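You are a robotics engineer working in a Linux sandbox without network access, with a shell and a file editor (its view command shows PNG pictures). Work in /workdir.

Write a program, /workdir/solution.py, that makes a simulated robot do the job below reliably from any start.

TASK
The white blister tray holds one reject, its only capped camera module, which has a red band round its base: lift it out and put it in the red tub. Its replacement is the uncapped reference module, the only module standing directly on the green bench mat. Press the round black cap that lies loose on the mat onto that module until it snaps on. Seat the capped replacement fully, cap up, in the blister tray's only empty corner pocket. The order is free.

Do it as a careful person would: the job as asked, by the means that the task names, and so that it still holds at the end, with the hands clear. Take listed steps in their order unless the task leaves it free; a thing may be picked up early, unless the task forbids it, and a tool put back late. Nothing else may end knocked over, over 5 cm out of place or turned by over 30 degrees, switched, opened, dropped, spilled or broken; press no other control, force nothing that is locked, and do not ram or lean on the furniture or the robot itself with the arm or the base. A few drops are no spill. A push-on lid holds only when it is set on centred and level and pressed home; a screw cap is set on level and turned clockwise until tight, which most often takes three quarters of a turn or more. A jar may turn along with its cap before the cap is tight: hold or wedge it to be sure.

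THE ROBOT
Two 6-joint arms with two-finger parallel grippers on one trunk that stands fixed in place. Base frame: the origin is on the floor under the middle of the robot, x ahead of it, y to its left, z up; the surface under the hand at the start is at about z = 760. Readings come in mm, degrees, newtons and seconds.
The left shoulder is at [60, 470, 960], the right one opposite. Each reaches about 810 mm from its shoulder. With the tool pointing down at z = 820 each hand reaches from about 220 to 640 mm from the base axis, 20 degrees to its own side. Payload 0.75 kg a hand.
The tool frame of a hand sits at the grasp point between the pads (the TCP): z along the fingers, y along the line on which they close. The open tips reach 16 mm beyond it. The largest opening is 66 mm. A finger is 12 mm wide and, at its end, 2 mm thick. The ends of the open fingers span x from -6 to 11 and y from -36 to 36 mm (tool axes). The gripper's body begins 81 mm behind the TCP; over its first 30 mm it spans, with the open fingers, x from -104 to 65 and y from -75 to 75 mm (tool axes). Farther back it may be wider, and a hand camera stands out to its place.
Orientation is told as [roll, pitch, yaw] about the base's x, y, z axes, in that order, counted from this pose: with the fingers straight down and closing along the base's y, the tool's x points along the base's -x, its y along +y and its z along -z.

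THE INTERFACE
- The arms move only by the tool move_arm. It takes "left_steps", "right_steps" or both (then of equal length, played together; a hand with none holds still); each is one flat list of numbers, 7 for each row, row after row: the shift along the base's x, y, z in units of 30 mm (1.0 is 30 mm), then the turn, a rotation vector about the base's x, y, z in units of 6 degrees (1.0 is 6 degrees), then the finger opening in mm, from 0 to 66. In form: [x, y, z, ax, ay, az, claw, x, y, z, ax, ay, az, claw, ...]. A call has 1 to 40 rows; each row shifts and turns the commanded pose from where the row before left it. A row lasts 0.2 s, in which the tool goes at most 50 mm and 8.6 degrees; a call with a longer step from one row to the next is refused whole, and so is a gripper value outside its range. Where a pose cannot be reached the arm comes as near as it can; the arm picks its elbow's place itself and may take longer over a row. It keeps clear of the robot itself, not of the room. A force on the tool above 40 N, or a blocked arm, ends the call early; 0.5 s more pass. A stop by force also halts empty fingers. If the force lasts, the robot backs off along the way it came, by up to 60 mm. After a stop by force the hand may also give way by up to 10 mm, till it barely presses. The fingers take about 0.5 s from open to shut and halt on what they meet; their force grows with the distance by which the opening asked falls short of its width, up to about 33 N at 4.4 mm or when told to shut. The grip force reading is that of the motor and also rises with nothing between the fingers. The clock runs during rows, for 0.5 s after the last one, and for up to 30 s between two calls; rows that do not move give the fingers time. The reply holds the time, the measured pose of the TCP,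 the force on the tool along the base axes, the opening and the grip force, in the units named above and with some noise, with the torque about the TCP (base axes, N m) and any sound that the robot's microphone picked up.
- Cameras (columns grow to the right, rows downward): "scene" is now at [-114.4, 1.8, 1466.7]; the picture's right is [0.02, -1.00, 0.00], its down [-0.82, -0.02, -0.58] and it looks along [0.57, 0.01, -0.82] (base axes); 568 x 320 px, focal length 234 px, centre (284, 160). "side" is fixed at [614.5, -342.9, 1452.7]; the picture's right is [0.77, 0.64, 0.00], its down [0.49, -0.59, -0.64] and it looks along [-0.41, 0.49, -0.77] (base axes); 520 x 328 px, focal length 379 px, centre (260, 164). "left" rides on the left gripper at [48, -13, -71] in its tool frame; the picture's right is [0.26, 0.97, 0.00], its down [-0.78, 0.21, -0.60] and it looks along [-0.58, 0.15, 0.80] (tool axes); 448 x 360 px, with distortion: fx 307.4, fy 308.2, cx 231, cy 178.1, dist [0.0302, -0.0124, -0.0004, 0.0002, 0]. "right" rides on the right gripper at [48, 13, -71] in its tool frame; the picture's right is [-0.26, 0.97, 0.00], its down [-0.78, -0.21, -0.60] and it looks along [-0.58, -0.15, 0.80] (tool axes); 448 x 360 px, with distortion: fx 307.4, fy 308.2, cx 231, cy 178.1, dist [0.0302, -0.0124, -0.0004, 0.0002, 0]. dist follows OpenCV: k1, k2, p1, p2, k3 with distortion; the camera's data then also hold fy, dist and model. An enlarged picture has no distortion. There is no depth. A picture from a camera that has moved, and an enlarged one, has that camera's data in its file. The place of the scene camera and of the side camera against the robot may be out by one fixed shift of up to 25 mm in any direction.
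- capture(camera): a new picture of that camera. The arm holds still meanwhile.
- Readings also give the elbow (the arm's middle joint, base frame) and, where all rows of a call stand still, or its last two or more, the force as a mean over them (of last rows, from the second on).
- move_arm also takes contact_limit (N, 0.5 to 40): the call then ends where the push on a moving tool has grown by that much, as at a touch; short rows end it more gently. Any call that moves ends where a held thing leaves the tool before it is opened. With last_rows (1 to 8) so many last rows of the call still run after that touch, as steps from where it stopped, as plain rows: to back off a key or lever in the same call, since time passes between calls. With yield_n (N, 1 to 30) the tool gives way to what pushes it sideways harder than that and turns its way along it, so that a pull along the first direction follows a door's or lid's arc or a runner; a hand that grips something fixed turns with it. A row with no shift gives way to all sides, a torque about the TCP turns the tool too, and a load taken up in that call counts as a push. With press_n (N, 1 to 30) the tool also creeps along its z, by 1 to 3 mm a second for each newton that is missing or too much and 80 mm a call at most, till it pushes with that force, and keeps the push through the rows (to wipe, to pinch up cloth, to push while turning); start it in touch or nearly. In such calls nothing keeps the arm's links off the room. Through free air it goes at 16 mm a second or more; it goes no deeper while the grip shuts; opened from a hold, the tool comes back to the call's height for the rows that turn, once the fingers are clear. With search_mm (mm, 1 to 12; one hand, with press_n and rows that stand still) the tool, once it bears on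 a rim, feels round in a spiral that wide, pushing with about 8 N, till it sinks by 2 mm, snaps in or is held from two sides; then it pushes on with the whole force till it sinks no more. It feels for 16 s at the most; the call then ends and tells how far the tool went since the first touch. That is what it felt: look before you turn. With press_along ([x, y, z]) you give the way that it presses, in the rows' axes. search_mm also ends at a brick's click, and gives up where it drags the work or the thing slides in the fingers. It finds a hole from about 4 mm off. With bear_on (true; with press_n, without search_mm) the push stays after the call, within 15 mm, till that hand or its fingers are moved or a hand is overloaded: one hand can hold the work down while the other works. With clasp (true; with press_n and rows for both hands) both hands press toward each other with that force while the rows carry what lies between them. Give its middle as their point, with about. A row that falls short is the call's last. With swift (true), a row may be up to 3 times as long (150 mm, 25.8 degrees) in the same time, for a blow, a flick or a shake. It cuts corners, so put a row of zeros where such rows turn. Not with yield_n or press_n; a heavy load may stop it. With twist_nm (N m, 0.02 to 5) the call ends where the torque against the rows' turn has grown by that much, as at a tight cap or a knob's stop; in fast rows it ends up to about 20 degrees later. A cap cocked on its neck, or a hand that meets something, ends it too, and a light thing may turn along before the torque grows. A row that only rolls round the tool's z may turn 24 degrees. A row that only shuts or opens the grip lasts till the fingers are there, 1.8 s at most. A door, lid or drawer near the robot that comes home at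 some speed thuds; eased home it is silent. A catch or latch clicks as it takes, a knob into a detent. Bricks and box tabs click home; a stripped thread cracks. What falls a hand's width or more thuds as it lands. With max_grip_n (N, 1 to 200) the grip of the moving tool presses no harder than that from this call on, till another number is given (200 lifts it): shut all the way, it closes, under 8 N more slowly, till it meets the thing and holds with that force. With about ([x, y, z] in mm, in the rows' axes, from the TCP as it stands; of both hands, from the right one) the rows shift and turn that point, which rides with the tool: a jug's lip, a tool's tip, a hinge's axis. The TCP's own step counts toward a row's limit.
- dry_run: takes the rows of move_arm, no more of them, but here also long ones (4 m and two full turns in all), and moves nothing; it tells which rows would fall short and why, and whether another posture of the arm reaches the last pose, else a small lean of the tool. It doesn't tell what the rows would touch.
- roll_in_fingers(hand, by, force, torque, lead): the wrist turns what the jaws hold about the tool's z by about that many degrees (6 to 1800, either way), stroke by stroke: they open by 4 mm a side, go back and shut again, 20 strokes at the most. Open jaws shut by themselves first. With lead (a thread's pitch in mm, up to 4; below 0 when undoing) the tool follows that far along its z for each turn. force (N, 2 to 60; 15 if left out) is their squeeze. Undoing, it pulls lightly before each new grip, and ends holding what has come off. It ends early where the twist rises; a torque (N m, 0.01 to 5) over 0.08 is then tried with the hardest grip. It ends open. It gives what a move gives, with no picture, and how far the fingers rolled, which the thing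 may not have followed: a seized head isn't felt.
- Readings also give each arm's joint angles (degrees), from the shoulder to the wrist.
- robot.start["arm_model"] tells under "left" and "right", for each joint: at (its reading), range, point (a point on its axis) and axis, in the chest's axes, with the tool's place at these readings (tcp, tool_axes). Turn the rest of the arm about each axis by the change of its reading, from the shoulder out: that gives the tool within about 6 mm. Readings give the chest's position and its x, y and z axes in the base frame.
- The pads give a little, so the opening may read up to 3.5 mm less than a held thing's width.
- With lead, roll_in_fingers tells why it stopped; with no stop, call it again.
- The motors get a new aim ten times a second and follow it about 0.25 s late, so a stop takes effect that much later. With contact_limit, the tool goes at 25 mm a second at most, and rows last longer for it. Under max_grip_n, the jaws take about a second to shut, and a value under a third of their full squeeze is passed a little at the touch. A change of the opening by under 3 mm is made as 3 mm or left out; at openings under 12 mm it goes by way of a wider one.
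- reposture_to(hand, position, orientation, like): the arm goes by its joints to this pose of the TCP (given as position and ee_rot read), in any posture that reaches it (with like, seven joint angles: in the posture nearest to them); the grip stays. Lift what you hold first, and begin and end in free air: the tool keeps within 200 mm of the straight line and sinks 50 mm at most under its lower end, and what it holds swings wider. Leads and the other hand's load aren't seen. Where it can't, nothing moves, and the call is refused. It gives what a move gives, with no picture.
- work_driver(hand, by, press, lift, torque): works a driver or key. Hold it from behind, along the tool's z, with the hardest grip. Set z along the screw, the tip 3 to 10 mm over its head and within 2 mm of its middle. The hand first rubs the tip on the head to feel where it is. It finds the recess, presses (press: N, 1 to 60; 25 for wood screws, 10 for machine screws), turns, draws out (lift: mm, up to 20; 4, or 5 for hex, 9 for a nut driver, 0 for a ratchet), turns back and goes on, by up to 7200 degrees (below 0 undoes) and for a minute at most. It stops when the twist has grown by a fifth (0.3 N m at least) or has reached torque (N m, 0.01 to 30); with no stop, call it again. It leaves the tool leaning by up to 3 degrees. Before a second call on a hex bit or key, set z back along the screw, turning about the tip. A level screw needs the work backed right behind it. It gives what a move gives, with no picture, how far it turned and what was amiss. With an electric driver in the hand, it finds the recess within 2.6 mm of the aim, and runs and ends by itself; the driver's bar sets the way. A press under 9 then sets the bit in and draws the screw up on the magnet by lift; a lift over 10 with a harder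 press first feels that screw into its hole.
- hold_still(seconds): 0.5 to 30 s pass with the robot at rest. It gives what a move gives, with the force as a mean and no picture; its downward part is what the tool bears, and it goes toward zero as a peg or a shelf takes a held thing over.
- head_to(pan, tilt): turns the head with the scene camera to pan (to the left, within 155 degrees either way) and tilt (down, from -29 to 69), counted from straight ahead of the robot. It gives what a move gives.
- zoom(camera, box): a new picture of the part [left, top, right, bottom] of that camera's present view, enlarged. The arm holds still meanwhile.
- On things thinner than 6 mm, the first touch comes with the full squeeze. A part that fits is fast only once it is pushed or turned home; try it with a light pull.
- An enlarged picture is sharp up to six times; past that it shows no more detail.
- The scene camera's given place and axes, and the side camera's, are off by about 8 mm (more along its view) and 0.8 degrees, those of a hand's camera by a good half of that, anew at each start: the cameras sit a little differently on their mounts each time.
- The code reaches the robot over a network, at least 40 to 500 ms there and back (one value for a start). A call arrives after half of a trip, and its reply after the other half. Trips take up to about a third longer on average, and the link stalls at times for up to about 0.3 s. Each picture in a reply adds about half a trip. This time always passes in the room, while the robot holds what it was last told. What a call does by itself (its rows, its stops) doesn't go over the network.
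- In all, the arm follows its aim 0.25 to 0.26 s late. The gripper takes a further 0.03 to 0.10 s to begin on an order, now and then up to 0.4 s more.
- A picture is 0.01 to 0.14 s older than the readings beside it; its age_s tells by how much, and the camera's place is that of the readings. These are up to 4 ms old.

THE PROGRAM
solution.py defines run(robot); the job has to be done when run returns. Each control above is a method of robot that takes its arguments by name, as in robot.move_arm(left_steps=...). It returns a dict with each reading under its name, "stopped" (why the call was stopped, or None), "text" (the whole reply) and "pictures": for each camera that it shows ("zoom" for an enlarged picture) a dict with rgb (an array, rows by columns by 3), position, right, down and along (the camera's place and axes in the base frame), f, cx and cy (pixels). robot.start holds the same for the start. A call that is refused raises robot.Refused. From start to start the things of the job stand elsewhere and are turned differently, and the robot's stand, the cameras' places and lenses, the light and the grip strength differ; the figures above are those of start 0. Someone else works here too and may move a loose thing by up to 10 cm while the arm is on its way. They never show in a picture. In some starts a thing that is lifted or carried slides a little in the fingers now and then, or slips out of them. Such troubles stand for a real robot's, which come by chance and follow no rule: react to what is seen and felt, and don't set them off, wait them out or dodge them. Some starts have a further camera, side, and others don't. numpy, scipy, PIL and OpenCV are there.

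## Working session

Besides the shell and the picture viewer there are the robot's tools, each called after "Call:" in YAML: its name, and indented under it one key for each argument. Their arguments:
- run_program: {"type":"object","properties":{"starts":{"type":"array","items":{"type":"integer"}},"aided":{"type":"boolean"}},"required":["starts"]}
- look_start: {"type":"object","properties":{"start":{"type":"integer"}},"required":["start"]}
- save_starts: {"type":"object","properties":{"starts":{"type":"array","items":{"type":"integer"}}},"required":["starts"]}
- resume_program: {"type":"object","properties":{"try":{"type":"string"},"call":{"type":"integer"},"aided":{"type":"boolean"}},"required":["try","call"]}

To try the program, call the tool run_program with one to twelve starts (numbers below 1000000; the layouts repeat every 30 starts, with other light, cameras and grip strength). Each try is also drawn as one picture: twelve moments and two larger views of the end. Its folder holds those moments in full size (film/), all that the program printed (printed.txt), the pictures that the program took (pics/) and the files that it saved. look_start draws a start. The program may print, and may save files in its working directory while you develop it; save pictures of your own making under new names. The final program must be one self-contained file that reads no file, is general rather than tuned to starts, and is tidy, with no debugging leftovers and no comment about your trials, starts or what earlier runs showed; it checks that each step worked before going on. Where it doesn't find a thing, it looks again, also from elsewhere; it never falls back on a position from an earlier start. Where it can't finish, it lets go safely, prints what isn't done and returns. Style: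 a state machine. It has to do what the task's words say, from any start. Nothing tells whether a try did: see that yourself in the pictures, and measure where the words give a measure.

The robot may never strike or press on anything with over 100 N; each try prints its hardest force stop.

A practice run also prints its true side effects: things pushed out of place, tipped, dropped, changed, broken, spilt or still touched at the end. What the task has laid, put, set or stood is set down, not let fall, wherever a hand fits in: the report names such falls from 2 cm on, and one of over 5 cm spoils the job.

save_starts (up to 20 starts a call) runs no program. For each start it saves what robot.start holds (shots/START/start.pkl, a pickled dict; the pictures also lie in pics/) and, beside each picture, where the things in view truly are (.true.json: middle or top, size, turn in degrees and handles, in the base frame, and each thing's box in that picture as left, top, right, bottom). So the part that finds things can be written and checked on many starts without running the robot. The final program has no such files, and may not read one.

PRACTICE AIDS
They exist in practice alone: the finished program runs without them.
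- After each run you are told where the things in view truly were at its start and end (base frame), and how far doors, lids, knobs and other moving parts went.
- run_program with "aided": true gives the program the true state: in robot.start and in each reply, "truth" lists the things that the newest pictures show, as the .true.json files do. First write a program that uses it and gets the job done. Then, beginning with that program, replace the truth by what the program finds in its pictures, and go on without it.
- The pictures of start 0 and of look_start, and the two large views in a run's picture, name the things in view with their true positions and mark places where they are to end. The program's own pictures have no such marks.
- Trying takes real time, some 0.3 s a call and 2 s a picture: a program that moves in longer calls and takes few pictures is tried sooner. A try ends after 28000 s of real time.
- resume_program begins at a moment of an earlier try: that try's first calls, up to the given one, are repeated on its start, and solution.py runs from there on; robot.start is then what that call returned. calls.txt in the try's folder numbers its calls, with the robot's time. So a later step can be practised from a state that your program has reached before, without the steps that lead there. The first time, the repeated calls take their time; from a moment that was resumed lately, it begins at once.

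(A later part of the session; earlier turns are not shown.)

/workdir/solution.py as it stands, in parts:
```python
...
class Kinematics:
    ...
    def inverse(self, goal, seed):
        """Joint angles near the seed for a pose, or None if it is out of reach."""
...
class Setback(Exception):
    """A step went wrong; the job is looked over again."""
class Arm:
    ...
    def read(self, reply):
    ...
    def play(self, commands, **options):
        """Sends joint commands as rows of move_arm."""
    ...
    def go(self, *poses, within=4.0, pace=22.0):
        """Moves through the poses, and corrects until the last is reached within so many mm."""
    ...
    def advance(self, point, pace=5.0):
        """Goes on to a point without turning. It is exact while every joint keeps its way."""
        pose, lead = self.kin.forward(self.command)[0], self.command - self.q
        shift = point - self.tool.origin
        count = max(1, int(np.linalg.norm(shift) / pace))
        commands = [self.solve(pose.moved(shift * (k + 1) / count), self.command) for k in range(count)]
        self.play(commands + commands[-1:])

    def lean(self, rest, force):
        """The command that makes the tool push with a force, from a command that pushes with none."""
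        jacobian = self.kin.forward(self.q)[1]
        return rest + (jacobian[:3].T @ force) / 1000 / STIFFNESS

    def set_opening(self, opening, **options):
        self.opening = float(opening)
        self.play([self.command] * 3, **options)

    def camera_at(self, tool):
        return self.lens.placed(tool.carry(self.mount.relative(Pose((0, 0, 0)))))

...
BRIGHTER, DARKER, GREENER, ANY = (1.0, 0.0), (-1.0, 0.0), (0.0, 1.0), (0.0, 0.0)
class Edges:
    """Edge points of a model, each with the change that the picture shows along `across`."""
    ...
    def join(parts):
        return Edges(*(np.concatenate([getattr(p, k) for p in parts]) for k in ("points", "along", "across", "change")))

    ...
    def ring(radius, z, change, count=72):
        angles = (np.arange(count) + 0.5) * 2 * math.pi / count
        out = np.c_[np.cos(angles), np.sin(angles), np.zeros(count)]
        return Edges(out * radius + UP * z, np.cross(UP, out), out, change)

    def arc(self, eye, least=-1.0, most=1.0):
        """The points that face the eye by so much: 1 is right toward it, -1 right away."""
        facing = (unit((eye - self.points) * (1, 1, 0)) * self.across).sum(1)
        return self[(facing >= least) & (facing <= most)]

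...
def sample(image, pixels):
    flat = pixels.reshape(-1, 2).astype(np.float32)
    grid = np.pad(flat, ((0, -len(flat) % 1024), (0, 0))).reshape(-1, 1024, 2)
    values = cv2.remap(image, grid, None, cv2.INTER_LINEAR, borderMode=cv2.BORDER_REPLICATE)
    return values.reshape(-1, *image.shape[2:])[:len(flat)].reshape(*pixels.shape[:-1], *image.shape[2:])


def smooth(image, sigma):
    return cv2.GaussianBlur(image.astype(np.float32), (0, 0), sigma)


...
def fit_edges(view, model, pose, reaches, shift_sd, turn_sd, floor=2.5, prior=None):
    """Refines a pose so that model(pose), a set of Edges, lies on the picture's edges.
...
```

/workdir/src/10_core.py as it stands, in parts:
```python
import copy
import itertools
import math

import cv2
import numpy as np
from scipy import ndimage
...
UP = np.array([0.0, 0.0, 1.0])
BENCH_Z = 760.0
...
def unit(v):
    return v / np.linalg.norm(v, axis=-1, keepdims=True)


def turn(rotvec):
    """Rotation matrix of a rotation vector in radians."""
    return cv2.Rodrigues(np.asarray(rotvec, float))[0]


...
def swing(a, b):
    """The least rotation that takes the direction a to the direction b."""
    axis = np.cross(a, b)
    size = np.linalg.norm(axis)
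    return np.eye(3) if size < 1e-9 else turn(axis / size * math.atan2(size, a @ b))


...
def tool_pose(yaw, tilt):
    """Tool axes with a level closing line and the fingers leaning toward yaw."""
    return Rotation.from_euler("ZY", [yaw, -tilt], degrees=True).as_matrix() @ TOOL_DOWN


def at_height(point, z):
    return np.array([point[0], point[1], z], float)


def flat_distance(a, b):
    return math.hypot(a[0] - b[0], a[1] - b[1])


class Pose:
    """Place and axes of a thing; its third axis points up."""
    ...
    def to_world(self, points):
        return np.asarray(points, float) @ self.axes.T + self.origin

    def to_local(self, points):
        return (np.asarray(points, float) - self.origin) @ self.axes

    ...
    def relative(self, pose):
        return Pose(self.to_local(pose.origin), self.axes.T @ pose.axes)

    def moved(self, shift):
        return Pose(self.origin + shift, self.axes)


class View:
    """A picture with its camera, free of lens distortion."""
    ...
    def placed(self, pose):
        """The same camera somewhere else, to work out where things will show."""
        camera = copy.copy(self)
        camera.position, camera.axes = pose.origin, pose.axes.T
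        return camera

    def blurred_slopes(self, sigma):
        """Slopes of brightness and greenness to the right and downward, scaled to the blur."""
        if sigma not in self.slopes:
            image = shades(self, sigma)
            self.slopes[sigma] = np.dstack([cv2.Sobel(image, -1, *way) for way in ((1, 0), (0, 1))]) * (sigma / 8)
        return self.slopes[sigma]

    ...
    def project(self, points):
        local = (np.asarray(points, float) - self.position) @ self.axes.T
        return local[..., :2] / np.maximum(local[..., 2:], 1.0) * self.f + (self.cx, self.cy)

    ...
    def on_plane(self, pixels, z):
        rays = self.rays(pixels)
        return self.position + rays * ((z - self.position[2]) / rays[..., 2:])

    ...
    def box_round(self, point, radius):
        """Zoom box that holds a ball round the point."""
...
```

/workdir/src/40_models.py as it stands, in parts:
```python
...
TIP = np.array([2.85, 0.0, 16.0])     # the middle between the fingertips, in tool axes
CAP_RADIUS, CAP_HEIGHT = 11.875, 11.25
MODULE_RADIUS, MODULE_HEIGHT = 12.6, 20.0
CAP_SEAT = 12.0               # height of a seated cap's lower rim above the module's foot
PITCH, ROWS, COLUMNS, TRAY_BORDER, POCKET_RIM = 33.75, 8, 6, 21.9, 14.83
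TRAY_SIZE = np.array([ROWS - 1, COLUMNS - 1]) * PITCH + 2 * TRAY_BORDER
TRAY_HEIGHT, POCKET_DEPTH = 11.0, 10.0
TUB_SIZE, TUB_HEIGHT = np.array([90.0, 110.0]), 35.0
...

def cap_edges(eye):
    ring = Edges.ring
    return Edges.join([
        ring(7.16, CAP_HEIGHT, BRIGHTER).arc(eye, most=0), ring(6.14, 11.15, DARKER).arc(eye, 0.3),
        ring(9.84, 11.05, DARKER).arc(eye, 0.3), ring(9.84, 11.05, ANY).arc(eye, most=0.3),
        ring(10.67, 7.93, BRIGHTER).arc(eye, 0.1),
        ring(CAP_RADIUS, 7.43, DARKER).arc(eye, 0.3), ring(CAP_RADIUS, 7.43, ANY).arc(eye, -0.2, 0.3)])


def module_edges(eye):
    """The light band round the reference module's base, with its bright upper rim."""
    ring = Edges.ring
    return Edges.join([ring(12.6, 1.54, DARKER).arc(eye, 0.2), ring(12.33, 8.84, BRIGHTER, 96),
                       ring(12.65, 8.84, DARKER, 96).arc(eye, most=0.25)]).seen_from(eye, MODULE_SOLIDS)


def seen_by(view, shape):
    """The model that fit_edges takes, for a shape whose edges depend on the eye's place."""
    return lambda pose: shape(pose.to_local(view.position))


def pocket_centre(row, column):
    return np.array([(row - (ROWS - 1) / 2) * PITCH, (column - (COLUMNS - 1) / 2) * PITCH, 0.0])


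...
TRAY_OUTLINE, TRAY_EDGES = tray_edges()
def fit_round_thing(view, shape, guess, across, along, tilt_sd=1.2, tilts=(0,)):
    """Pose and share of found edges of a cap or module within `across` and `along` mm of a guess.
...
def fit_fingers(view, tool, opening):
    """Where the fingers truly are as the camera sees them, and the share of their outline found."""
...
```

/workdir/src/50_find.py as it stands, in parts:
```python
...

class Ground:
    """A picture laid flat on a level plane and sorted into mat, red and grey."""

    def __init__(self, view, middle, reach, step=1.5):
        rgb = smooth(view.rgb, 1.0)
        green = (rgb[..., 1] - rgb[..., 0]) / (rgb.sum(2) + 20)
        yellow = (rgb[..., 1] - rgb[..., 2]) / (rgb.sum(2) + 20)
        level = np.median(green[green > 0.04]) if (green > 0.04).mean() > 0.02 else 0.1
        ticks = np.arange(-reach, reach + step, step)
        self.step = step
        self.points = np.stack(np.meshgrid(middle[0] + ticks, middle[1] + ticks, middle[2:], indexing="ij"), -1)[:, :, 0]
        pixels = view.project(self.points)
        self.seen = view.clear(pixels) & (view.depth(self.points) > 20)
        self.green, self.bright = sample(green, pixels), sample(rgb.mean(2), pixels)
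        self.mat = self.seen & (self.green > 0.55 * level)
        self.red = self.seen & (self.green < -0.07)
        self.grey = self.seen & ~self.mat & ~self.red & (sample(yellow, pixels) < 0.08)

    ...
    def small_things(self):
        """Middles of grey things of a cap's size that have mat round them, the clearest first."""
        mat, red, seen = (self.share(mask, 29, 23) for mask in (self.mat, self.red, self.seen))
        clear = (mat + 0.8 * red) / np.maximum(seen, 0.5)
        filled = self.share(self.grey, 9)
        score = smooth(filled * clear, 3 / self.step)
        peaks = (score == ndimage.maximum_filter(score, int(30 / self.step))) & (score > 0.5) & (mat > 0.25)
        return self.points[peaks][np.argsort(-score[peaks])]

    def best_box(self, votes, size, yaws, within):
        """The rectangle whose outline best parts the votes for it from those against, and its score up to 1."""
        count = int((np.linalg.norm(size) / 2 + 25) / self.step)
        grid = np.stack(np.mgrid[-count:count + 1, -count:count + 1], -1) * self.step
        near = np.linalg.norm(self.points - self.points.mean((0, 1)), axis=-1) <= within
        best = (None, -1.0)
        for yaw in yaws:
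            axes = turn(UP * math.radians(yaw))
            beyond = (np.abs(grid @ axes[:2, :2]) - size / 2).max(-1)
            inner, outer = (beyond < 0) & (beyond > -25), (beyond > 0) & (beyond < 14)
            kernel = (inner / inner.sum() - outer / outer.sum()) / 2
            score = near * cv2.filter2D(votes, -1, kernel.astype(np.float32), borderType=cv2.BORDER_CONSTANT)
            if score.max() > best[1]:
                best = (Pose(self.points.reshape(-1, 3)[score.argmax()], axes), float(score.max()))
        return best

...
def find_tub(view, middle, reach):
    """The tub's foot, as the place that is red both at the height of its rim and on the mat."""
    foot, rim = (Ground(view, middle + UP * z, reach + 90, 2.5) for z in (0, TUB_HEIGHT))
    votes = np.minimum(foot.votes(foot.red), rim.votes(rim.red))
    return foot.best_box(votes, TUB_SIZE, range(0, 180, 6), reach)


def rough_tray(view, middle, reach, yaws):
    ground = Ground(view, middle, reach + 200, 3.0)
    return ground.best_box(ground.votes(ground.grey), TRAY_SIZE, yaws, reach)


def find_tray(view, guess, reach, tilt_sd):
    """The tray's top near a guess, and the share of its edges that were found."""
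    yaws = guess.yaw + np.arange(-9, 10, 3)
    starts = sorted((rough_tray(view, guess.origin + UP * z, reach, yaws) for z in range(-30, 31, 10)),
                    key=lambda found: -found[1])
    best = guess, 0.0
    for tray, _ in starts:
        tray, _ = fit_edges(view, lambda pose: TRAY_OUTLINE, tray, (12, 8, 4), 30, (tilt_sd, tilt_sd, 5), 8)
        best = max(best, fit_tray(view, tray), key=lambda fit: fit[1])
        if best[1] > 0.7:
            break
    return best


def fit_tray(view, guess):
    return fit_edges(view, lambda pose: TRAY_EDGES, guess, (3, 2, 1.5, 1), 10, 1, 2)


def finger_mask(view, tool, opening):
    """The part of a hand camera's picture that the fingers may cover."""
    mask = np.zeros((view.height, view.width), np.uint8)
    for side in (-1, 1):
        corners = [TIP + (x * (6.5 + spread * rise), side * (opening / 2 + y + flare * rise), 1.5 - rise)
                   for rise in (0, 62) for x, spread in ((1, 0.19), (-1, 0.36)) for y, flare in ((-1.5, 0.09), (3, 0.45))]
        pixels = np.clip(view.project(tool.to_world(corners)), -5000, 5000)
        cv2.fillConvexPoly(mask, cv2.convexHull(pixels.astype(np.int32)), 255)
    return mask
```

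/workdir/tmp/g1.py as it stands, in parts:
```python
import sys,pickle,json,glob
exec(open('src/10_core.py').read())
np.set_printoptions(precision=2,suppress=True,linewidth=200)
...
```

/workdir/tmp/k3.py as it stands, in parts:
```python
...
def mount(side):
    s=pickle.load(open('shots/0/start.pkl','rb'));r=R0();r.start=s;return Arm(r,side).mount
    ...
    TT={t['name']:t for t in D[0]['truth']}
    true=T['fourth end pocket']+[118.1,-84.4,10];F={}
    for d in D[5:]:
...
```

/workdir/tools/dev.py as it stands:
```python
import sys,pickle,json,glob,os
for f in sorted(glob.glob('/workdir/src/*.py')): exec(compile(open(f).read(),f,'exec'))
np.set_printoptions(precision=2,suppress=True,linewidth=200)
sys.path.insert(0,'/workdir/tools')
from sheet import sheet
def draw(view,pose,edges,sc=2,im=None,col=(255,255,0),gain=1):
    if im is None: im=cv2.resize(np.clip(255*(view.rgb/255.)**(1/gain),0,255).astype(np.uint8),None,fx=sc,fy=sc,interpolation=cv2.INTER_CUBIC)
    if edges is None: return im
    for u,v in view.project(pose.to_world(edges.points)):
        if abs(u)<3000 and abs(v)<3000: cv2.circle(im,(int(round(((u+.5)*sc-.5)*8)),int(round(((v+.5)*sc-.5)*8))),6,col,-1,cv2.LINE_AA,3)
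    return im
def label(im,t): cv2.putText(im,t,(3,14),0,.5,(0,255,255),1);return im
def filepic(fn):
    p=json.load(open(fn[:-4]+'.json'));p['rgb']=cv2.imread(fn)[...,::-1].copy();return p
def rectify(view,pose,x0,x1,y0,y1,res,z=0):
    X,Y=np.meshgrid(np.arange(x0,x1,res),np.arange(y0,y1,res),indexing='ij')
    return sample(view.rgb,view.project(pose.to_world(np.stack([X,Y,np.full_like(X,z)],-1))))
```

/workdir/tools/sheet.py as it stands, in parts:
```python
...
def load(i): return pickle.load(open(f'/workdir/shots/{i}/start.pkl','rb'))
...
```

```bash
cd /workdir && python3 - <<'E'
s=open('src/10_core.py').read()
s=s.replace("import copy\nimport itertools\nimport math\n","import copy\nimport enum\nimport itertools\nimport math\nfrom dataclasses import dataclass\n")
s=s.replace('''def at_height(''','''def yawed(yaw):
    return turn(UP * math.radians(yaw))


def at_height(''')
s=s.replace('''    def blurred_slopes(''','''    def without(self, solids):
        """The same picture with all hidden that convex solids, given by their corners, cover."""
        view = copy.copy(self)
        view.hidden = self.hidden.copy()
        for corners in solids:
            pixels = np.clip(self.project(corners), -5000, 5000).astype(np.int32)
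            cv2.fillConvexPoly(view.hidden, cv2.convexHull(pixels), 255)
        return view

    def blurred_slopes(''')
open('src/10_core.py','w').write(s)

s=open('src/40_models.py').read()
s=s.replace('''def cap_edges(eye):''','''def finger_solids(opening):
    """Corners of the space that each finger takes up, in tool axes."""
    return [np.array([TIP + (x * (6.5 + spread * rise), side * (opening / 2 + y + flare * rise), 1.5 - rise)
                      for rise in (0, 62) for x, spread in ((1, 0.19), (-1, 0.36))
                      for y, flare in ((-1.5, 0.09), (3, 0.45))]) for side in (-1, 1)]


def cylinder(radius, low, high):
    return np.concatenate([Edges.ring(radius, z, ANY, 16).points for z in (low, high)])


def cap_edges(eye):
    """The rings on a cap's top, from the middle of its lower rim."""''')
s=s.replace('''def seen_by(''','''def capped_edges(eye):
    """A cap with the reference module's band under it, from the middle of the cap's lower rim."""
    band = module_edges(eye + UP * CAP_SEAT).arc(eye, 0.3)
    band.points -= UP * CAP_SEAT
    return Edges.join([cap_edges(eye), band])


def seen_by(''')
open('src/40_models.py','w').write(s)

s=open('src/50_find.py').read()
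s=s[:s.index('def finger_mask')]
s=s.replace("axes = turn(UP * math.radians(yaw))","axes = yawed(yaw)")
s=s.replace("self.mat = self.seen & (self.green > 0.55 * level)","self.mat = self.seen & (self.green > 0.55 * level) & (yellow > -0.1)")
s=s.replace("self.green, self.bright = sample(green, pixels), sample(rgb.mean(2), pixels)","self.green, yellow = sample(green, pixels), sample(yellow, pixels)")
s=s.replace("(sample(yellow, pixels) < 0.08)","(np.abs(yellow) < 0.1)")
s=s.replace('''        tray, _ = fit_edges(view, lambda pose: TRAY_OUTLINE, tray, (12, 8, 4), 30, (tilt_sd, tilt_sd, 5), 8)
        best = max(best, fit_tray(view, tray), key=lambda fit: fit[1])
        if best[1] > 0.7:''','''        tray, _ = fit_edges(view, lambda pose: TRAY_OUTLINE, tray, (12, 12, 8, 4), 30, (tilt_sd, tilt_sd, 5), 8)
        best = max(best, fit_tray(view, tray, (5, 4, 3, 2, 1.5, 1), tilt_sd), key=lambda fit: fit[1])
        if best[1] > 0.8:''')
s=s.replace('''def fit_tray(view, guess):
    return fit_edges(view, lambda pose: TRAY_EDGES, guess, (3, 2, 1.5, 1), 10, 1, 2)
''','''def fit_tray(view, guess, reaches, turn_sd):
    return fit_edges(view, lambda pose: TRAY_EDGES, guess, reaches, 10, turn_sd, 2)


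def read_pockets(view, tray):
    """Which pockets are empty and which show a cap: black modules darken a pocket, and a cap's top is grey."""
    bright = smooth(view.rgb.mean(2), 0.7)
    disc = np.array([[x, y, 0] for x in range(-6, 7, 2) for y in range(-6, 7, 2) if math.hypot(x, y) <= 6])
    centres = np.array([pocket_centre(*index) for index in np.ndindex(ROWS, COLUMNS)]).reshape(ROWS, COLUMNS, 1, 3)

    def shade(points, percentile):
        return np.percentile(sample(bright, view.project(tray.to_world(points))), percentile, axis=-1)

    white = shade(TRAY_OUTLINE.points - 3 * TRAY_OUTLINE.across, 50)
    empty = shade(centres + disc * 1.5, 25) > 0.31 * white
    return empty, ~empty & (shade(centres + disc + UP * (CAP_SEAT + CAP_HEIGHT - POCKET_DEPTH), 30) > 0.3 * white)


def mat_below(view, cap):
    """The share of mat where a module under this cap would show its side."""
    side = Edges.join([Edges.ring(MODULE_RADIUS, z - CAP_SEAT, ANY) for z in (2, 4, 6)])
    pixels = view.project(cap.to_world(side.arc(cap.to_local(view.position), 0.6).points))
    return float(np.mean(sample(colours(view)[0], pixels) > 0.045))
''')
s=s.replace('''        rgb = smooth(view.rgb, 1.0)
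        green = (rgb[..., 1] - rgb[..., 0]) / (rgb.sum(2) + 20)
        yellow = (rgb[..., 1] - rgb[..., 2]) / (rgb.sum(2) + 20)
''','''        green, yellow = colours(view)
''')
s=s.replace('''class Ground:''','''def colours(view):
    """How green against red, and how yellow against blue, each pixel is."""
    rgb = smooth(view.rgb, 1.0)
    return [(rgb[..., 1] - rgb[..., k]) / (rgb.sum(2) + 20) for k in (0, 2)]


class Ground:''')
s=s.replace('''        peaks = (score == ndimage.maximum_filter(score, int(30 / self.step))) & (score > 0.5) & (mat > 0.25)
        return self.points[peaks][np.argsort(-score[peaks])]
''','''        peaks = (score == ndimage.maximum_filter(score, int(20 / self.step))) & (score > 0.5) & (mat > 0.25)
        peaks &= self.share(self.grey, 29, 23) < 0.3
        return self.points[peaks][np.argsort(-score[peaks])]
''')
open('src/50_find.py','w').write(s.rstrip()+'\n')
E
cat > src/60_survey.py <<'E'


# ---------------------------------------------------------------------------
# The survey with the head camera
# ---------------------------------------------------------------------------

WORK_MIDDLE = np.array([430.0, 30.0, BENCH_Z])
HEAD_AIMS = [(0, 50), (12, 46), (-12, 54)]


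class Kind(enum.Enum):
    CAP = "loose cap"
    MODULE = "uncapped module"
    CAPPED = "capped module"
    UNCLEAR = "unclear thing"


@dataclass
class Thing:
    kind: Kind
    foot: np.ndarray
    pocket: tuple = None


def within(box, size, point, margin=0.0):
    return bool((np.abs(box.to_local(point)[:2]) < size / 2 + margin).all())


def slid_to_height(view, point, z):
    return view.on_plane(view.project(point), z)


class Survey:
    """What the head camera shows of the tray, the tub and the loose things, with the mat at BENCH_Z."""

    def __init__(self, robot, aim, earlier):
        self.robot, self.lift = robot, 0.0
        robot.head_to(pan=aim[0], tilt=aim[1])
        self.whole = View(robot.capture(camera="scene")["pictures"]["scene"])
        self.tray = self.see_tray(earlier)
        area = self.look(WORK_MIDDLE, 240)
        self.ground = Ground(area, WORK_MIDDLE + UP * 8, 400)
        self.tub, score = find_tub(area, WORK_MIDDLE, 330)
        if score < 0.7:
            self.tub = None
        spots = [spot for spot in self.ground.small_things() if not within(self.tray, TRAY_SIZE, spot, 5)]
        self.things = [self.identify(spot) for spot in spots[:4]]
        print("survey", self.tray.origin, self.tub and self.tub.origin, round(score, 2), [(t.kind.name, t.foot) for t in self.things])  #dbg

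    def look(self, point, radius):
        box = self.whole.box_round(point - UP * self.lift, radius)
        view = View(self.robot.zoom(camera="scene", box=box)["pictures"]["zoom"])
        return view.placed(view.pose.moved(UP * self.lift))

    def see_tray(self, earlier):
        top = WORK_MIDDLE + UP * TRAY_HEIGHT
        rough, _ = rough_tray(self.whole, top, 450, range(-90, 90, 6))
        view = self.look(rough.origin, 175)
        for yaw in (rough.yaw, rough.yaw + 90):
            usual = earlier.tray.yaw if earlier else 0.0
            yaw = usual + (yaw - usual + 90) % 180 - 90
            tray, share = find_tray(view, Pose(rough.origin, yawed(yaw)), 70, 0.3)
            if share > 0.7:
                self.empty, self.capped = read_pockets(view, tray)
                self.lift = top[2] - tray.origin[2]
                return Pose(at_height(tray.origin, top[2]), yawed(tray.yaw))
        raise Setback("the blister tray is not in sight")

    def identify(self, spot):
        view = self.look(spot, 30)
        cap, cap_share = fit_round_thing(view, cap_edges, Pose(spot - UP * 6), 9, 0, 0.3)
        module, module_share = fit_round_thing(view, module_edges, Pose(spot - UP * 9), 7, 0, 0.3)
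        print("  identify", spot, round(cap_share, 2), round(module_share, 2), round(mat_below(view, cap), 2))  #dbg
        if cap_share > 0.62:
            kind, rim = (Kind.CAP, 0.0) if mat_below(view, cap) > 0.5 else (Kind.CAPPED, CAP_SEAT)
            return Thing(kind, slid_to_height(view, cap.origin, BENCH_Z + rim) - UP * rim)
        if module_share > 0.45:
            return Thing(Kind.MODULE, slid_to_height(view, module.origin, BENCH_Z))
        return Thing(Kind.UNCLEAR, at_height(spot, BENCH_Z))

    def first(self, kind):
        return next((thing for thing in self.things if thing.kind is kind), None)

    def pocket_floor(self, pocket):
        return self.tray.to_world(pocket_centre(*pocket) - UP * POCKET_DEPTH)

    def free_spots(self):
        """Places with bare mat all round."""
        clear = self.ground.share(self.ground.mat, 55) > 0.985
        return self.ground.points[::10, ::10][clear[::10, ::10]] - UP * 8
E
cat > src/70_hand.py <<'E'


# ---------------------------------------------------------------------------
# What a hand can do
# ---------------------------------------------------------------------------

CARRY_HEIGHT = 55.0
APPROACH_OPENING = 38.0


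@dataclass
class Stance:
    """How the tool stands at a place on the bench."""
    place: np.ndarray
    yaw: float
    tilt: float

    @property
    def axes(self):
        return tool_pose(self.yaw, self.tilt)


@dataclass
class Load:
    """A cap, or a capped module, that is held by the cap."""
    pose: Pose          # of the cap, from the hand's camera
    shape: object
    depth: float        # of the foot below the cap's rim
    source: Stance
    axes: np.ndarray    # of the tool as it took hold
    level: np.ndarray   # the mat's normal as it was seen there


class Hand(Arm):
    """An arm that steers by its camera. Its poses are as read from the motors, so they are
    a little off, but the fingers and the things that they go to are off alike."""

    def __init__(self, robot, side):
        super().__init__(robot, side)
        self.sign = 1 if side == "left" else -1
        self.calibrated = False
        self.shift = np.zeros(3)    # from where the survey has a thing to where this hand sees it
        self.load = None

    # Places and ways

    @property
    def camera(self):
        return self.camera_at(self.tool).pose

    def reach(self, point):
        return flat_distance(point, self.kin.shoulder)

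    def bearing(self, point):
        return math.degrees(math.atan2(*(point - self.kin.shoulder)[1::-1]))

    def slant(self, point):
        """The way in for each mm of descent, along which none of the big joints turns back."""
        return yawed(self.bearing(point)) @ np.array([0.45, 0.2, -1.0])

    def park(self):
        rest = Pose((250, 380 * self.sign, 980), tool_pose(-25 * self.sign, 0))
        if np.linalg.norm(rest.origin - self.tool.origin) > 35:
            self.go(rest, within=30, pace=35)

    def rise(self, height):
        self.go(self.tool.moved(UP * height), within=12, pace=12)

    def face(self, point, axes, distance):
        """Goes to where the camera has the point in view, clear of the fingers and their load."""
        camera = self.camera_at(Pose((0, 0, 0), axes)).pose
        sight = unit(camera.carry(self.fingers).to_world(TIP + (20, 0, 0)) - camera.origin)
        self.go(Pose(point - camera.origin - sight * distance, axes), within=12)

    def aimed(self, handle, target, turning):
        """The tool's pose that brings a handle, which rides with it, onto a target."""
        spin = swing(handle.up, target.up) if turning else np.eye(3)
        return Pose(target.origin + spin @ (self.tool.origin - handle.origin), spin @ self.tool.axes)

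    def close_in(self, measure, heights):
        """Comes down the slant through the heights, looking afresh at each. `measure` gives
        the handle and its target; their last poses are returned."""
        handle, target = measure()
        way = self.slant(target.origin)
        self.go(self.aimed(handle, target, True).moved(-way * 46))
        self.go(self.aimed(*measure(), True).moved(-way * 32), within=8, pace=8)
        for height in heights:
            self.advance(self.aimed(*measure(), False).origin - way * height)
        return measure()

    # Seeing

    def past_hand(self, view):
        """The picture less what the fingers and their load cover."""
        fingers = view.pose.carry(self.fingers)
        solids = [fingers.to_world(corners) for corners in finger_solids(self.width)]
        if self.load:
            body = cylinder(MODULE_RADIUS + 0.5, -self.load.depth, CAP_HEIGHT)
            solids.append(view.pose.carry(self.load.pose).to_world(body))
        return view.without(solids)

    def wide_view(self):
        view = self.look()
        if not self.calibrated:
            fingers, share = fit_fingers(view, view.pose.carry(self.mount), self.width)
            print(self.side, "fingers", round(share, 2), self.mount.relative(view.pose.relative(fingers)).origin)  #dbg
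            if share > 0.7:
                self.fingers, self.calibrated = view.pose.relative(fingers), True
        return self.past_hand(view)

    def seek(self, place, axes, finder, name):
        """Looks at a place of the survey, then round it from higher up, until the finder has a pose."""
        expected = place + self.shift
        outward = yawed(self.bearing(place))[:, 0]
        for distance, beyond in ((200 if self.load else 240, 0), (280, 0), (280, 80), (280, -80)):
            self.face(expected + UP * 8 + outward * beyond, axes, distance)
            view = self.wide_view()
            found = finder(view, expected) if self.calibrated else None
            if found is not None:
                return found
        raise Setback(f"the {self.side} hand does not see the {name}")

    def seek_round_thing(self, place, axes, shape, rim, level, name):
        def finder(view, expected):
            spots = Ground(view, expected + UP * 8, 150).small_things()
            for spot in sorted(spots, key=lambda spot: flat_distance(spot, expected))[:3]:
                guess = Pose(spot + UP * (rim / 2 - 7), level)
                pose, share = fit_round_thing(self.look(spot, 28), shape, guess, 8, 26, 3.0)
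                print("  cand", name, spot, pose.origin, pose.up, round(share, 2))  #dbg
                if share > 0.65:
                    return pose
            return None

        pose = self.seek(place, axes, finder, name)
        self.note_shift(place, pose.to_world(-UP * rim))
        return pose

    def seek_tray(self, tray, pocket, axes):
        def finder(view, expected):
            pose, share = find_tray(view, tray.moved(self.shift), 130, 3.0)
            print("  tray", pose.origin, pose.up, round(share, 2))  #dbg
            return pose if share > 0.68 else None

        centre = pocket_centre(*pocket)
        pose = self.seek(tray.to_world(centre), axes, finder, "tray")
        self.note_shift(tray.to_world(centre), pose.to_world(centre))
        return pose

    def seek_tub(self, tub, axes):
        def finder(view, expected):
            pose, score = find_tub(view, expected, 130)
            print("  tub", pose.origin, round(score, 2))  #dbg
            return pose if score > 0.45 else None

        return self.seek(tub.origin, axes, finder, "tub")

    def note_shift(self, surveyed, seen):
        if flat_distance(surveyed + self.shift, seen) < 50:
            self.shift = seen - surveyed

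    def see_load(self, view=None, across=2.0):
        """Fits the load again, since it may slide in the fingers."""
        guess = self.camera.carry(self.load.pose)
        view = view or self.look(guess.origin + UP * 3, 24)
        for reach in (across, 8.0):
            pose, share = fit_round_thing(view, self.load.shape, guess, reach, reach * 1.25, 3.0, (-6, 0, 6))
            if share > 0.5:
                self.load.pose = view.pose.relative(pose)
                return pose
        raise Setback(f"the load is no longer seen in the {self.side} hand")

    # Taking and leaving

    def take(self, cap, shape, depth, stance):
        """Takes hold of a cap, loose or on its module, and lifts it."""
        clearance = 5.08 * math.sin(math.radians(stance.tilt)) + 0.8
        upright = tool_pose(0, stance.tilt).T
        pinch = Pose(TIP - upright @ (1.0, 0, clearance), upright)

        def measure():
            nonlocal cap
            view = self.look(cap.origin + UP * 4, 26)
            cap, share = fit_round_thing(view, shape, cap, 5, 8, 2.0)
            print("  take", self.camera.carry(self.fingers).carry(pinch).to_local(cap.origin), cap.up, round(share, 2))  #dbg
            if share < 0.55:
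                raise Setback("the thing to be taken is no longer where it was")
            return self.camera.carry(self.fingers).carry(pinch), cap

        self.opening = APPROACH_OPENING
        handle, cap = self.close_in(measure, (20, 10))
        self.advance(self.aimed(handle, cap, False).origin)
        axes, seen = self.tool.axes, self.camera.relative(cap)
        self.set_opening(0)
        print("  grip", self.width, self.reply[self.side + "_gripper_force"])  #dbg
        if not 19 < self.width < 28:
            raise Setback(f"the fingers shut to {self.width:.0f} mm, which is no cap's width")
        self.load = Load(seen, shape, depth, stance, axes, cap.up)
        self.rise(CARRY_HEIGHT)
        self.see_load(across=4.0)
        print("  held", self.fingers.relative(self.load.pose).origin, self.camera.carry(self.load.pose).up - cap.up, self.width)  #dbg

    def turned_to(self, stance):
        """The tool's axes that keep the load upright in a stance, and level axes there."""
        spin = yawed(stance.yaw - self.load.source.yaw)
        return spin @ self.load.axes, swing(UP, spin @ self.load.level)

    def lower_until_borne(self, way, most):
        """Goes down in short steps until the tool no longer follows. Tells whether it came to rest."""
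        for _ in range(int(most / 3.5) + 1):
            before = self.tool.origin[2]
            self.advance(self.tool.origin + way * 3.5)
            print("  lower", round(before - self.tool.origin[2], 1), self.force)  #dbg
            if before - self.tool.origin[2] < 1.5:
                return True
        return False

    def set_down(self, foot, level):
        """Sets the load on the mat or on the tub's floor, whose height is known roughly."""
        target, way = Pose(foot + UP * self.load.depth, level), self.slant(foot)
        self.go(self.aimed(self.see_load(), target, True).moved(-way * CARRY_HEIGHT), within=8)
        self.go(self.aimed(self.see_load(), target, True).moved(-way * 24), within=8, pace=8)
        self.advance(self.aimed(self.camera.carry(self.load.pose), target, False).origin - way * 8)
        if not self.lower_until_borne(way * (0.6, 0.6, 1), 28):
            raise Setback("nothing bears the load where it was to be set down")
        self.let_go()

    def let_go(self):
        self.load = None
        self.set_opening(APPROACH_OPENING)
        self.rise(CARRY_HEIGHT + 10)

    def push(self, way, forces):
        """Presses along a way with one force after the other until something snaps, then eases off.
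        Tells whether it heard the snap."""
        start, rest, snapped = self.q.copy(), self.command.copy(), False
        for force in forces:
            self.play(list(np.linspace(self.command, self.lean(rest + self.q - start, way * force), 4)[[1, 2, 3, 3]]))
            snapped = "heard: snap" in self.reply["text"]
            print("  push", force, self.tool.origin, self.force, snapped)  #dbg
            if snapped:
                break
        self.play(list(np.linspace(self.command, self.q, 6)[1:]))
        return snapped
E
cat > src/80_plan.py <<'E'


# ---------------------------------------------------------------------------
# Choosing the hand and its stance
# ---------------------------------------------------------------------------

TILTS = range(12, 41, 4)
YAW_OFFSETS = (0, -15, 15, -30, 30, -45, 45)
EASY_COST = 8.0


def hand_points():
    """Points of the fingers, the gripper's underside and the camera's lines of sight, in tool axes."""
    parts = [np.linspace(corners[k], corners[k + 4], 7) for corners in finger_solids(APPROACH_OPENING) for k in range(4)]
    parts += [np.linspace((65, -60, -81), (65, 60, -81), 5), np.linspace((62, -30, -58), (62, 30, -58), 3)]
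    parts += [np.linspace(TIP + (18, 0, 6), (48, 0, -71), 9)]
    return np.concatenate(parts)


HAND_POINTS = hand_points()


def strain(hand, stance):
    """How awkward a stance is for the arm: near full stretch, or with the wrist nearly straight."""
    seed = np.array([0.0, 35, 100, 0, 30, 0])
    seed[0] = hand.kin.home[0] + hand.kin.axes[0, 2] * (hand.bearing(stance.place) - hand.bearing(hand.kin.tcp))
    cost = 0.0
    for height in (20, 90):
        q = hand.kin.inverse(Pose(stance.place + UP * height - stance.axes @ TIP, stance.axes), seed)
        if q is None:
            return np.inf
        cost += (max(0.0, 62 - q[2]) / 12) ** 2 + (max(0.0, 18 - q[4]) / 8) ** 2
    return cost


def crowding(stance, obstacles):
    """How near the hand comes to boxes, given as (foot pose, size, height)."""
    points = (HAND_POINTS - TIP) @ stance.axes.T + stance.place + UP * 4
    cost = 0.0
    for box, size, height in obstacles:
        local = box.to_local(points)
        gap = np.c_[np.abs(local[:, :2]) - size / 2, local[:, 2] - height].max(1).min()
        cost += (max(0.0, 12 - gap) / 8) ** 2
    return cost


def best_stance(hand, place, tilt, survey):
    obstacles = [(Pose(thing.foot), np.full(2, 24.0), 23.0) for thing in survey.things
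                 if flat_distance(thing.foot, place) > 20]
    if survey.tub and not within(survey.tub, TUB_SIZE, place):
        obstacles.append((survey.tub, TUB_SIZE, TUB_HEIGHT))
    best = (np.inf, None)
    for offset in YAW_OFFSETS:
        stance = Stance(place, hand.bearing(place) + offset, tilt)
        cost = (offset / 30) ** 2 + crowding(stance, obstacles)
        if cost < best[0]:
            best = min(best, (cost + strain(hand, stance), stance), key=lambda choice: choice[0])
    return best


@dataclass
class Route:
    cost: float
    hand: Hand
    start: Stance
    end: Stance


def best_route(hands, start, end, survey):
    """The easiest way for one hand to carry a thing upright from one place to another."""
    best = Route(np.inf, None, None, None)
    for hand, tilt in itertools.product(hands, TILTS):
        if max(hand.reach(start), hand.reach(end)) < 740:
            (first_cost, first), (last_cost, last) = (best_stance(hand, place, tilt, survey) for place in (start, end))
            cost = first_cost + last_cost + ((tilt - 20) / 12) ** 2
            if cost < best.cost:
                best = Route(cost, hand, first, last)
    return best


def plan_route(hands, start, end, survey):
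    """The route to the end, or to a free spot from where the other hand gets there more easily.
    Tells which of the two it is."""
    direct = best_route(hands, start, end, survey)
    if direct.cost < EASY_COST:
        return direct, True
    giver, taker = (min(hands, key=lambda hand: hand.reach(place)) for place in (start, end))
    spots = sorted(survey.free_spots(), key=lambda spot: max(hand.reach(spot) for hand in hands))
    best, total = direct, direct.cost
    if giver is not taker:
        for spot in spots[:12:3]:
            first, second = best_route([giver], start, spot, survey), best_route([taker], spot, end, survey)
            if first.cost + second.cost + 2 < total:
                best, total = first, first.cost + second.cost + 2
    if best.hand is None:
        raise Setback(f"no hand reaches from {np.round(start)} to {np.round(end)}")
    return best, best is direct
E
cat > src/90_job.py <<'E'


# ---------------------------------------------------------------------------
# The job
# ---------------------------------------------------------------------------

class State(enum.Enum):
    SURVEY = enum.auto()
    PICK_UP = enum.auto()
    PRESS_CAP = enum.auto()
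    SEAT = enum.auto()
    DISCARD = enum.auto()
    PASS_ON = enum.auto()
    RECOVER = enum.auto()
    FINISH = enum.auto()
    DONE = enum.auto()


class Job:
    """Caps the replacement, seats it and discards the reject. Every carry starts from a new survey."""

    MOST_SETBACKS = 8

    def __init__(self, robot):
        self.robot = robot
        self.hands = [Hand(robot, side) for side in ("left", "right")]
        self.survey = None
        self.goal_pocket = self.reject_pocket = None
        self.thing = self.route = self.delivery = None
        self.snapped = self.seated = self.discarded = False
        self.setbacks = 0

    @property
    def hand(self):
        return self.route.hand

    def run(self):
        steps = {State.SURVEY: self.look_over, State.PICK_UP: self.pick_up, State.PRESS_CAP: self.press_cap,
                 State.SEAT: self.seat, State.DISCARD: self.discard, State.PASS_ON: self.pass_on,
                 State.RECOVER: self.recover, State.FINISH: self.finish}
        state = State.SURVEY
        while state is not State.DONE:
            print(f"== {state.name} t={self.hands[0].reply['time']:.0f}/{self.hands[1].reply['time']:.0f}"); self.robot.tag = state.name  #dbg
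            try:
                state = steps[state]()
            except (Setback, self.robot.Refused) as trouble:
                print(f"{state.name}: {trouble}")
                self.setbacks += 1
                state = State.RECOVER if self.setbacks <= self.MOST_SETBACKS else State.DONE

    def look_over(self):
        for hand in self.hands:
            hand.park()
        self.survey = survey = Survey(self.robot, HEAD_AIMS[0], self.survey)
        if self.goal_pocket is None:
            corners = [corner for corner in itertools.product((0, ROWS - 1), (0, COLUMNS - 1)) if survey.empty[corner]]
            capped = [tuple(pocket) for pocket in np.argwhere(survey.capped)]
            if len(corners) != 1 or len(capped) != 1:
                raise Setback("the tray does not show one empty corner and one capped module")
            self.goal_pocket, self.reject_pocket = corners[0], capped[0]
        if not self.seated:
            replacement = survey.first(Kind.CAPPED)
            if replacement:
                return self.carry(replacement, survey.pocket_floor(self.goal_pocket), State.SEAT)
            cap, module = survey.first(Kind.CAP), survey.first(Kind.MODULE)
            if not (cap and module):
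                raise Setback("the cap and the replacement are not both in sight")
            return self.carry(cap, module.foot, State.PRESS_CAP)
        if not self.discarded:
            if survey.capped[self.reject_pocket]:
                reject = Thing(Kind.CAPPED, survey.pocket_floor(self.reject_pocket), self.reject_pocket)
            else:
                reject = survey.first(Kind.CAPPED)
            if not (reject and survey.tub):
                raise Setback("the reject and the tub are not both in sight")
            return self.carry(reject, survey.tub.origin, State.DISCARD)
        return State.FINISH

    def carry(self, thing, place, delivery):
        self.route, direct = plan_route(self.hands, thing.foot, place, self.survey)
        self.thing, self.delivery = thing, delivery if direct else State.PASS_ON
        r = self.route; print("route", r.hand.side, round(r.cost, 1), self.delivery.name, r.start.tilt, [(round(r.hand.reach(s.place)), round(s.yaw - r.hand.bearing(s.place))) for s in (r.start, r.end)])  #dbg
        return State.PICK_UP

    def pick_up(self):
        hand, thing, stance = self.hand, self.thing, self.route.start
        depth = 0.0 if thing.kind is Kind.CAP else CAP_SEAT
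        shape = capped_edges if thing.kind is Kind.CAPPED and not self.seated and not thing.pocket else cap_edges
        hand.opening = 66.0
        if thing.pocket:
            tray = hand.seek_tray(self.survey.tray, thing.pocket, stance.axes)
            cap = tray.carry(Pose(pocket_centre(*thing.pocket) + UP * (depth - POCKET_DEPTH)))
        else:
            cap = hand.seek_round_thing(thing.foot, stance.axes, shape, depth, np.eye(3), thing.kind.value)
        hand.take(cap, shape, depth, stance)
        return self.delivery

    def press_cap(self):
        hand = self.hand
        axes, level = hand.turned_to(self.route.end)
        module = hand.seek_round_thing(self.route.end.place, axes, module_edges, 0.0, level, "replacement")
        frame = yawed(hand.bearing(module.origin))

        def measure():
            nonlocal module
            cap = hand.camera.carry(hand.load.pose)
            near = np.linalg.norm(cap.origin - module.origin) < 45
            view = hand.look((cap.origin + module.origin) / 2 + UP * 5, 28) if near else None
            cap = hand.see_load(view)
            view = hand.past_hand(view or hand.look(module.origin + UP * 6, 26))
            module, share = fit_round_thing(view, module_edges, Pose(module.origin, level), 3 if near else 6, 7, 0.5)
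            print("  press", frame.T @ level @ module.to_local(cap.origin), frame.T @ (cap.up - module.up), round(share, 2), self.robot.rel())  #dbg
            if share < 0.45:
                raise Setback("the replacement is no longer where it was")
            return cap, module.carry(Pose(UP * MODULE_HEIGHT))

        for attempt in range(4):
            cap, top = hand.close_in(measure, (20, 13, 7, 3))
            way = hand.slant(top.origin)
            hand.advance(hand.aimed(cap, top, False).origin + way * 0.5)
            hand.advance(hand.tool.origin + way * (0.6, 0.6, 1) * 5)
            cap, top = measure()
            if top.to_local(cap.origin)[2] < -2.5:
                self.snapped = hand.push(-top.up, (3, 6, 9, 12, 15))
                measure()  #dbg
                hand.let_go()
                return State.SURVEY
            hand.rise(30)
        raise Setback("the cap does not go over the module")

    def seat(self):
        hand = self.hand
        axes, _ = hand.turned_to(self.route.end)
        tray = hand.seek_tray(self.survey.tray, self.goal_pocket, axes)
        mouth = Pose(pocket_centre(*self.goal_pocket))
        frame = yawed(hand.bearing(self.route.end.place))

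        def measure():
            nonlocal tray
            cap = hand.see_load()
            tray, share = fit_tray(hand.past_hand(hand.look()), tray, (6, 4, 3, 2, 1.5, 1), 0.5)
            foot = cap.carry(Pose(-UP * CAP_SEAT))
            print("  seat", frame.T @ tray.axes @ tray.carry(mouth).to_local(foot.origin), frame.T @ (cap.up - tray.up), round(share, 2), self.robot.rel("fourth end pocket", "reference module"))  #dbg
            if share < 0.55:
                raise Setback("the tray is no longer where it was")
            return foot, tray.carry(mouth)

        for attempt in range(4):
            foot, target = hand.close_in(measure, (20, 12, 5))
            way = hand.slant(target.origin)
            hand.advance(hand.aimed(foot, target, False).origin + way * 1.5 - (way + UP) * 3)
            hand.lower_until_borne(way * (0.1, 0.1, 1), 14)
            foot, target = measure()
            if target.to_local(foot.origin)[2] < 3 - POCKET_DEPTH:
                hand.push(-target.up, (3,))
                measure()  #dbg
                hand.let_go()
                self.seated = True
                return State.SURVEY
            hand.rise(30)
        raise Setback("the replacement does not go into the pocket")

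    def discard(self):
        hand = self.hand
        axes, level = hand.turned_to(self.route.end)
        tub = hand.seek_tub(self.survey.tub, axes)
        hand.set_down(tub.origin + UP * 2, level)
        self.discarded = True
        return State.SURVEY

    def pass_on(self):
        self.put_on_mat(self.route.end)
        return State.SURVEY

    def put_on_mat(self, stance):
        hand = self.hand
        axes, level = hand.turned_to(stance)
        hand.face(stance.place + hand.shift, axes, 190)
        hand.set_down(stance.place + hand.shift, level)

    def recover(self):
        for hand in self.hands:
            if hand.load and hand.width > 15:
                hand.rise(max(0.0, BENCH_Z + 90 - hand.tool.origin[2]))
                source = hand.load.source
                spot = min(self.survey.free_spots(), key=lambda spot: flat_distance(spot, source.place))
                self.put_on_mat(Stance(spot if self.thing.pocket else source.place, source.yaw, source.tilt))
            elif hand.tool.origin[2] < BENCH_Z + 90:
                hand.let_go()
            hand.load = None
        return State.SURVEY

    def finish(self):
        return State.DONE


def run(robot):
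    Job(robot).run()
E
cat > tmp/spy.py <<'E'
import pickle,traceback,time
np.set_printoptions(precision=2,suppress=True,linewidth=200,sign=' ',floatmode='fixed')
_out=open('log.txt','w')
def print(*a,**k):
    _out.write(' '.join(str(x) for x in a)+'\n');_out.flush()
class Spy:
    def __init__(s,robot): s.r=robot;s.start=robot.start;s.T={};s.log=[];s.tag='';s.n=0;s.note(robot.start);s.Refused=robot.Refused
    def note(s,rep):
        tr=rep.get('truth') or []
        if isinstance(tr,dict): tr=tr['things']
        s.truth=tr
        for t in tr:
            n=t['name'];c=t.get('centre',t.get('top'))
            if n=='round cap' and (c[0]>590 or any(u['name'].startswith('red-') and np.linalg.norm(np.subtract(u['centre'],c))<9 for u in tr)): continue
            if n!='camera module': s.T[n]=np.array(c);s.T[n+' tilt']=t.get('tilt')
    def rel(s,a='reference module',b='round cap'):
        if a in s.T and b in s.T: return f"T{(s.T[b]-s.T[a]).astype(int)} {s.T[a+' tilt']} {s.T[b+' tilt']}"
        return ''
    def __getattr__(s,name):
        def f(**k):
            s.n+=1
            rep=getattr(s.r,name)(**k);s.note(rep)
            for c,p in rep.get('pictures',{}).items(): s.log.append(dict(tag=f"{s.tag} {k.get('camera')}",pic=p,truth=s.truth,n=s.n))
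            for l in rep['text'].split('\n'):
                if l.startswith('heard'): print('   !!',s.n,l)
            if rep.get('stopped'): print('   !! stopped',s.n,rep['stopped'])
            return rep
        return f
    def save(s): pickle.dump((None,s.T,s.log),open('data.pkl','wb'))
def run(robot):
    robot=Spy(robot)
    try: Job(robot).run()
    except Exception: print(traceback.format_exc())
    finally: print('calls',robot.n,'pics',len(robot.log),'cpu',round(time.process_time()));robot.save()
E
cat > tools/build.py <<'E'
import sys,glob,re
final=sys.argv[1:]==['final']
parts=sorted(glob.glob('/workdir/src/*.py'))+([] if final else sys.argv[1:])
s=''.join(open(f).read() if i==0 else '\n\n'+open(f).read().lstrip('\n') for i,f in enumerate(parts))
if final: s=''.join(l for l in s.splitlines(True) if not l.rstrip().endswith('#dbg'))
open('/workdir/solution.py','w').write(s)
compile(s,'solution.py','exec')
E
python3 tools/build.py tmp/spy.py
cat > tmp/k5.py <<'E'
exec(open('tools/dev.py').read())
import time
s=pickle.load(open('shots/0/start.pkl','rb'))
for r in (0,4,11,13,14,18,19,35,38,47,2,9):
    _,T,D=pickle.load(open(f'runs/015_start{r}/data.pkl','rb'))
    class R0: start=s
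    H=[Hand(R0,'left'),Hand(R0,'right')]
    TT={t['name']:t for t in D[0]['truth']};poc=T['fourth end pocket'];cap=poc+[38,216,-1];mod=at_height(TT['reference module']['centre'],760)
    S=Survey.__new__(Survey);S.tub=Pose(at_height(TT['reject tub']['centre'],760),yawed(TT['reject tub']['yaw']));S.things=[Thing(Kind.CAP,cap),Thing(Kind.MODULE,mod)];S.ground=Ground(View(D[1]['pic']),WORK_MIDDLE+UP*8,400)
    o=[];t0=time.time()
    for a,b in ((cap,mod),(mod,poc),(poc+[0,-67.5,0],S.tub.origin)):
        R,d=plan_route(H,a,b,S);S.things=[]
        o.append(f"{R.hand.side[0]} c{R.cost:4.1f} {'direct' if d else 'RELAY '} t{R.start.tilt} "+' '.join(f'{R.hand.reach(s.place):.0f}/{s.yaw-R.hand.bearing(s.place):+3.0f}' for s in(R.start,R.end)))
    print(f'{r:2d}',' | '.join(o),round(time.time()-t0,1))
E
python3 tmp/k5.py; python3 tmp/k3.py 2>&1 | tail -3
```

```text
 0 l c 3.0 direct t12 533/ +0 556/+30 | r c 4.7 direct t20 612/-15 535/ +0 | r c 0.0 direct t20 488/ +0 579/ +0 1.3
 4 l c 0.0 direct t20 462/ +0 607/ +0 | l c 0.2 direct t20 607/ +0 600/+15 | r c 0.1 direct t24 488/ +0 627/ +0 0.6
11 l c 0.1 direct t16 462/ +0 388/ +0 | l c 2.4 direct t16 388/ +0 600/ +0 | r c 0.0 direct t20 488/ +0 604/ +0 0.6
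13 l c 0.0 direct t20 407/ +0 478/ +0 | l c 0.0 direct t20 478/ +0 518/ +0 | l c 0.1 direct t16 573/ +0 355/ +0 0.6
14 l c 0.0 direct t20 566/ +0 480/ +0 | l c 6.5 direct t40 480/+15 711/ +0 | r c 0.0 direct t20 458/ +0 569/ +0 1.3
18 l c 0.0 direct t20 572/ +0 522/ +0 | l c 0.0 RELAY  t20 522/ +0 478/ +0 | r c 0.0 direct t20 528/ +0 563/ +0 1.7
19 l c 0.0 direct t20 462/ +0 496/ +0 | l c 0.0 direct t20 496/ +0 600/ +0 | r c 1.1 direct t28 488/-15 655/ +0 0.5
35 l c 0.1 direct t24 533/ +0 624/ +0 | r c 0.0 direct t20 614/ +0 535/ +0 | r c 0.0 direct t20 488/ +0 571/ +0 1.2
38 l c 0.0 direct t20 475/ +0 544/ +0 | l c 0.0 direct t20 544/ +0 588/ +0 | l c 0.8 direct t24 642/ +0 453/ +0 0.5
47 l c 0.7 direct t28 531/ +0 644/ +0 | r c 0.0 direct t20 557/ +0 464/ +0 | r c 0.0 direct t20 418/ +0 518/ +0 0.8
 2 l c 0.3 direct t24 603/ +0 636/ +0 | r c 0.9 direct t28 646/+15 538/ +0 | r c 0.0 direct t20 499/ +0 557/ +0 1.2
 9 l c 0.1 direct t24 531/ +0 626/ +0 | r c 0.0 direct t20 452/ +0 464/ +0 | r c 0.0 direct t20 418/ +0 559/ +0 0.7
    v.hidden=finger_mask(v,v.pose.carry(F[side]),float(d['tag'][-2:]))
             ^^^^^^^^^^^
NameError: name 'finger_mask' is not defined
```

```bash
cd /workdir && sed -i 's/^EASY_COST = 8.0/EASY_COST = 4.0/' src/80_plan.py && python3 tools/build.py tmp/spy.py
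```

```text
(no output)
```

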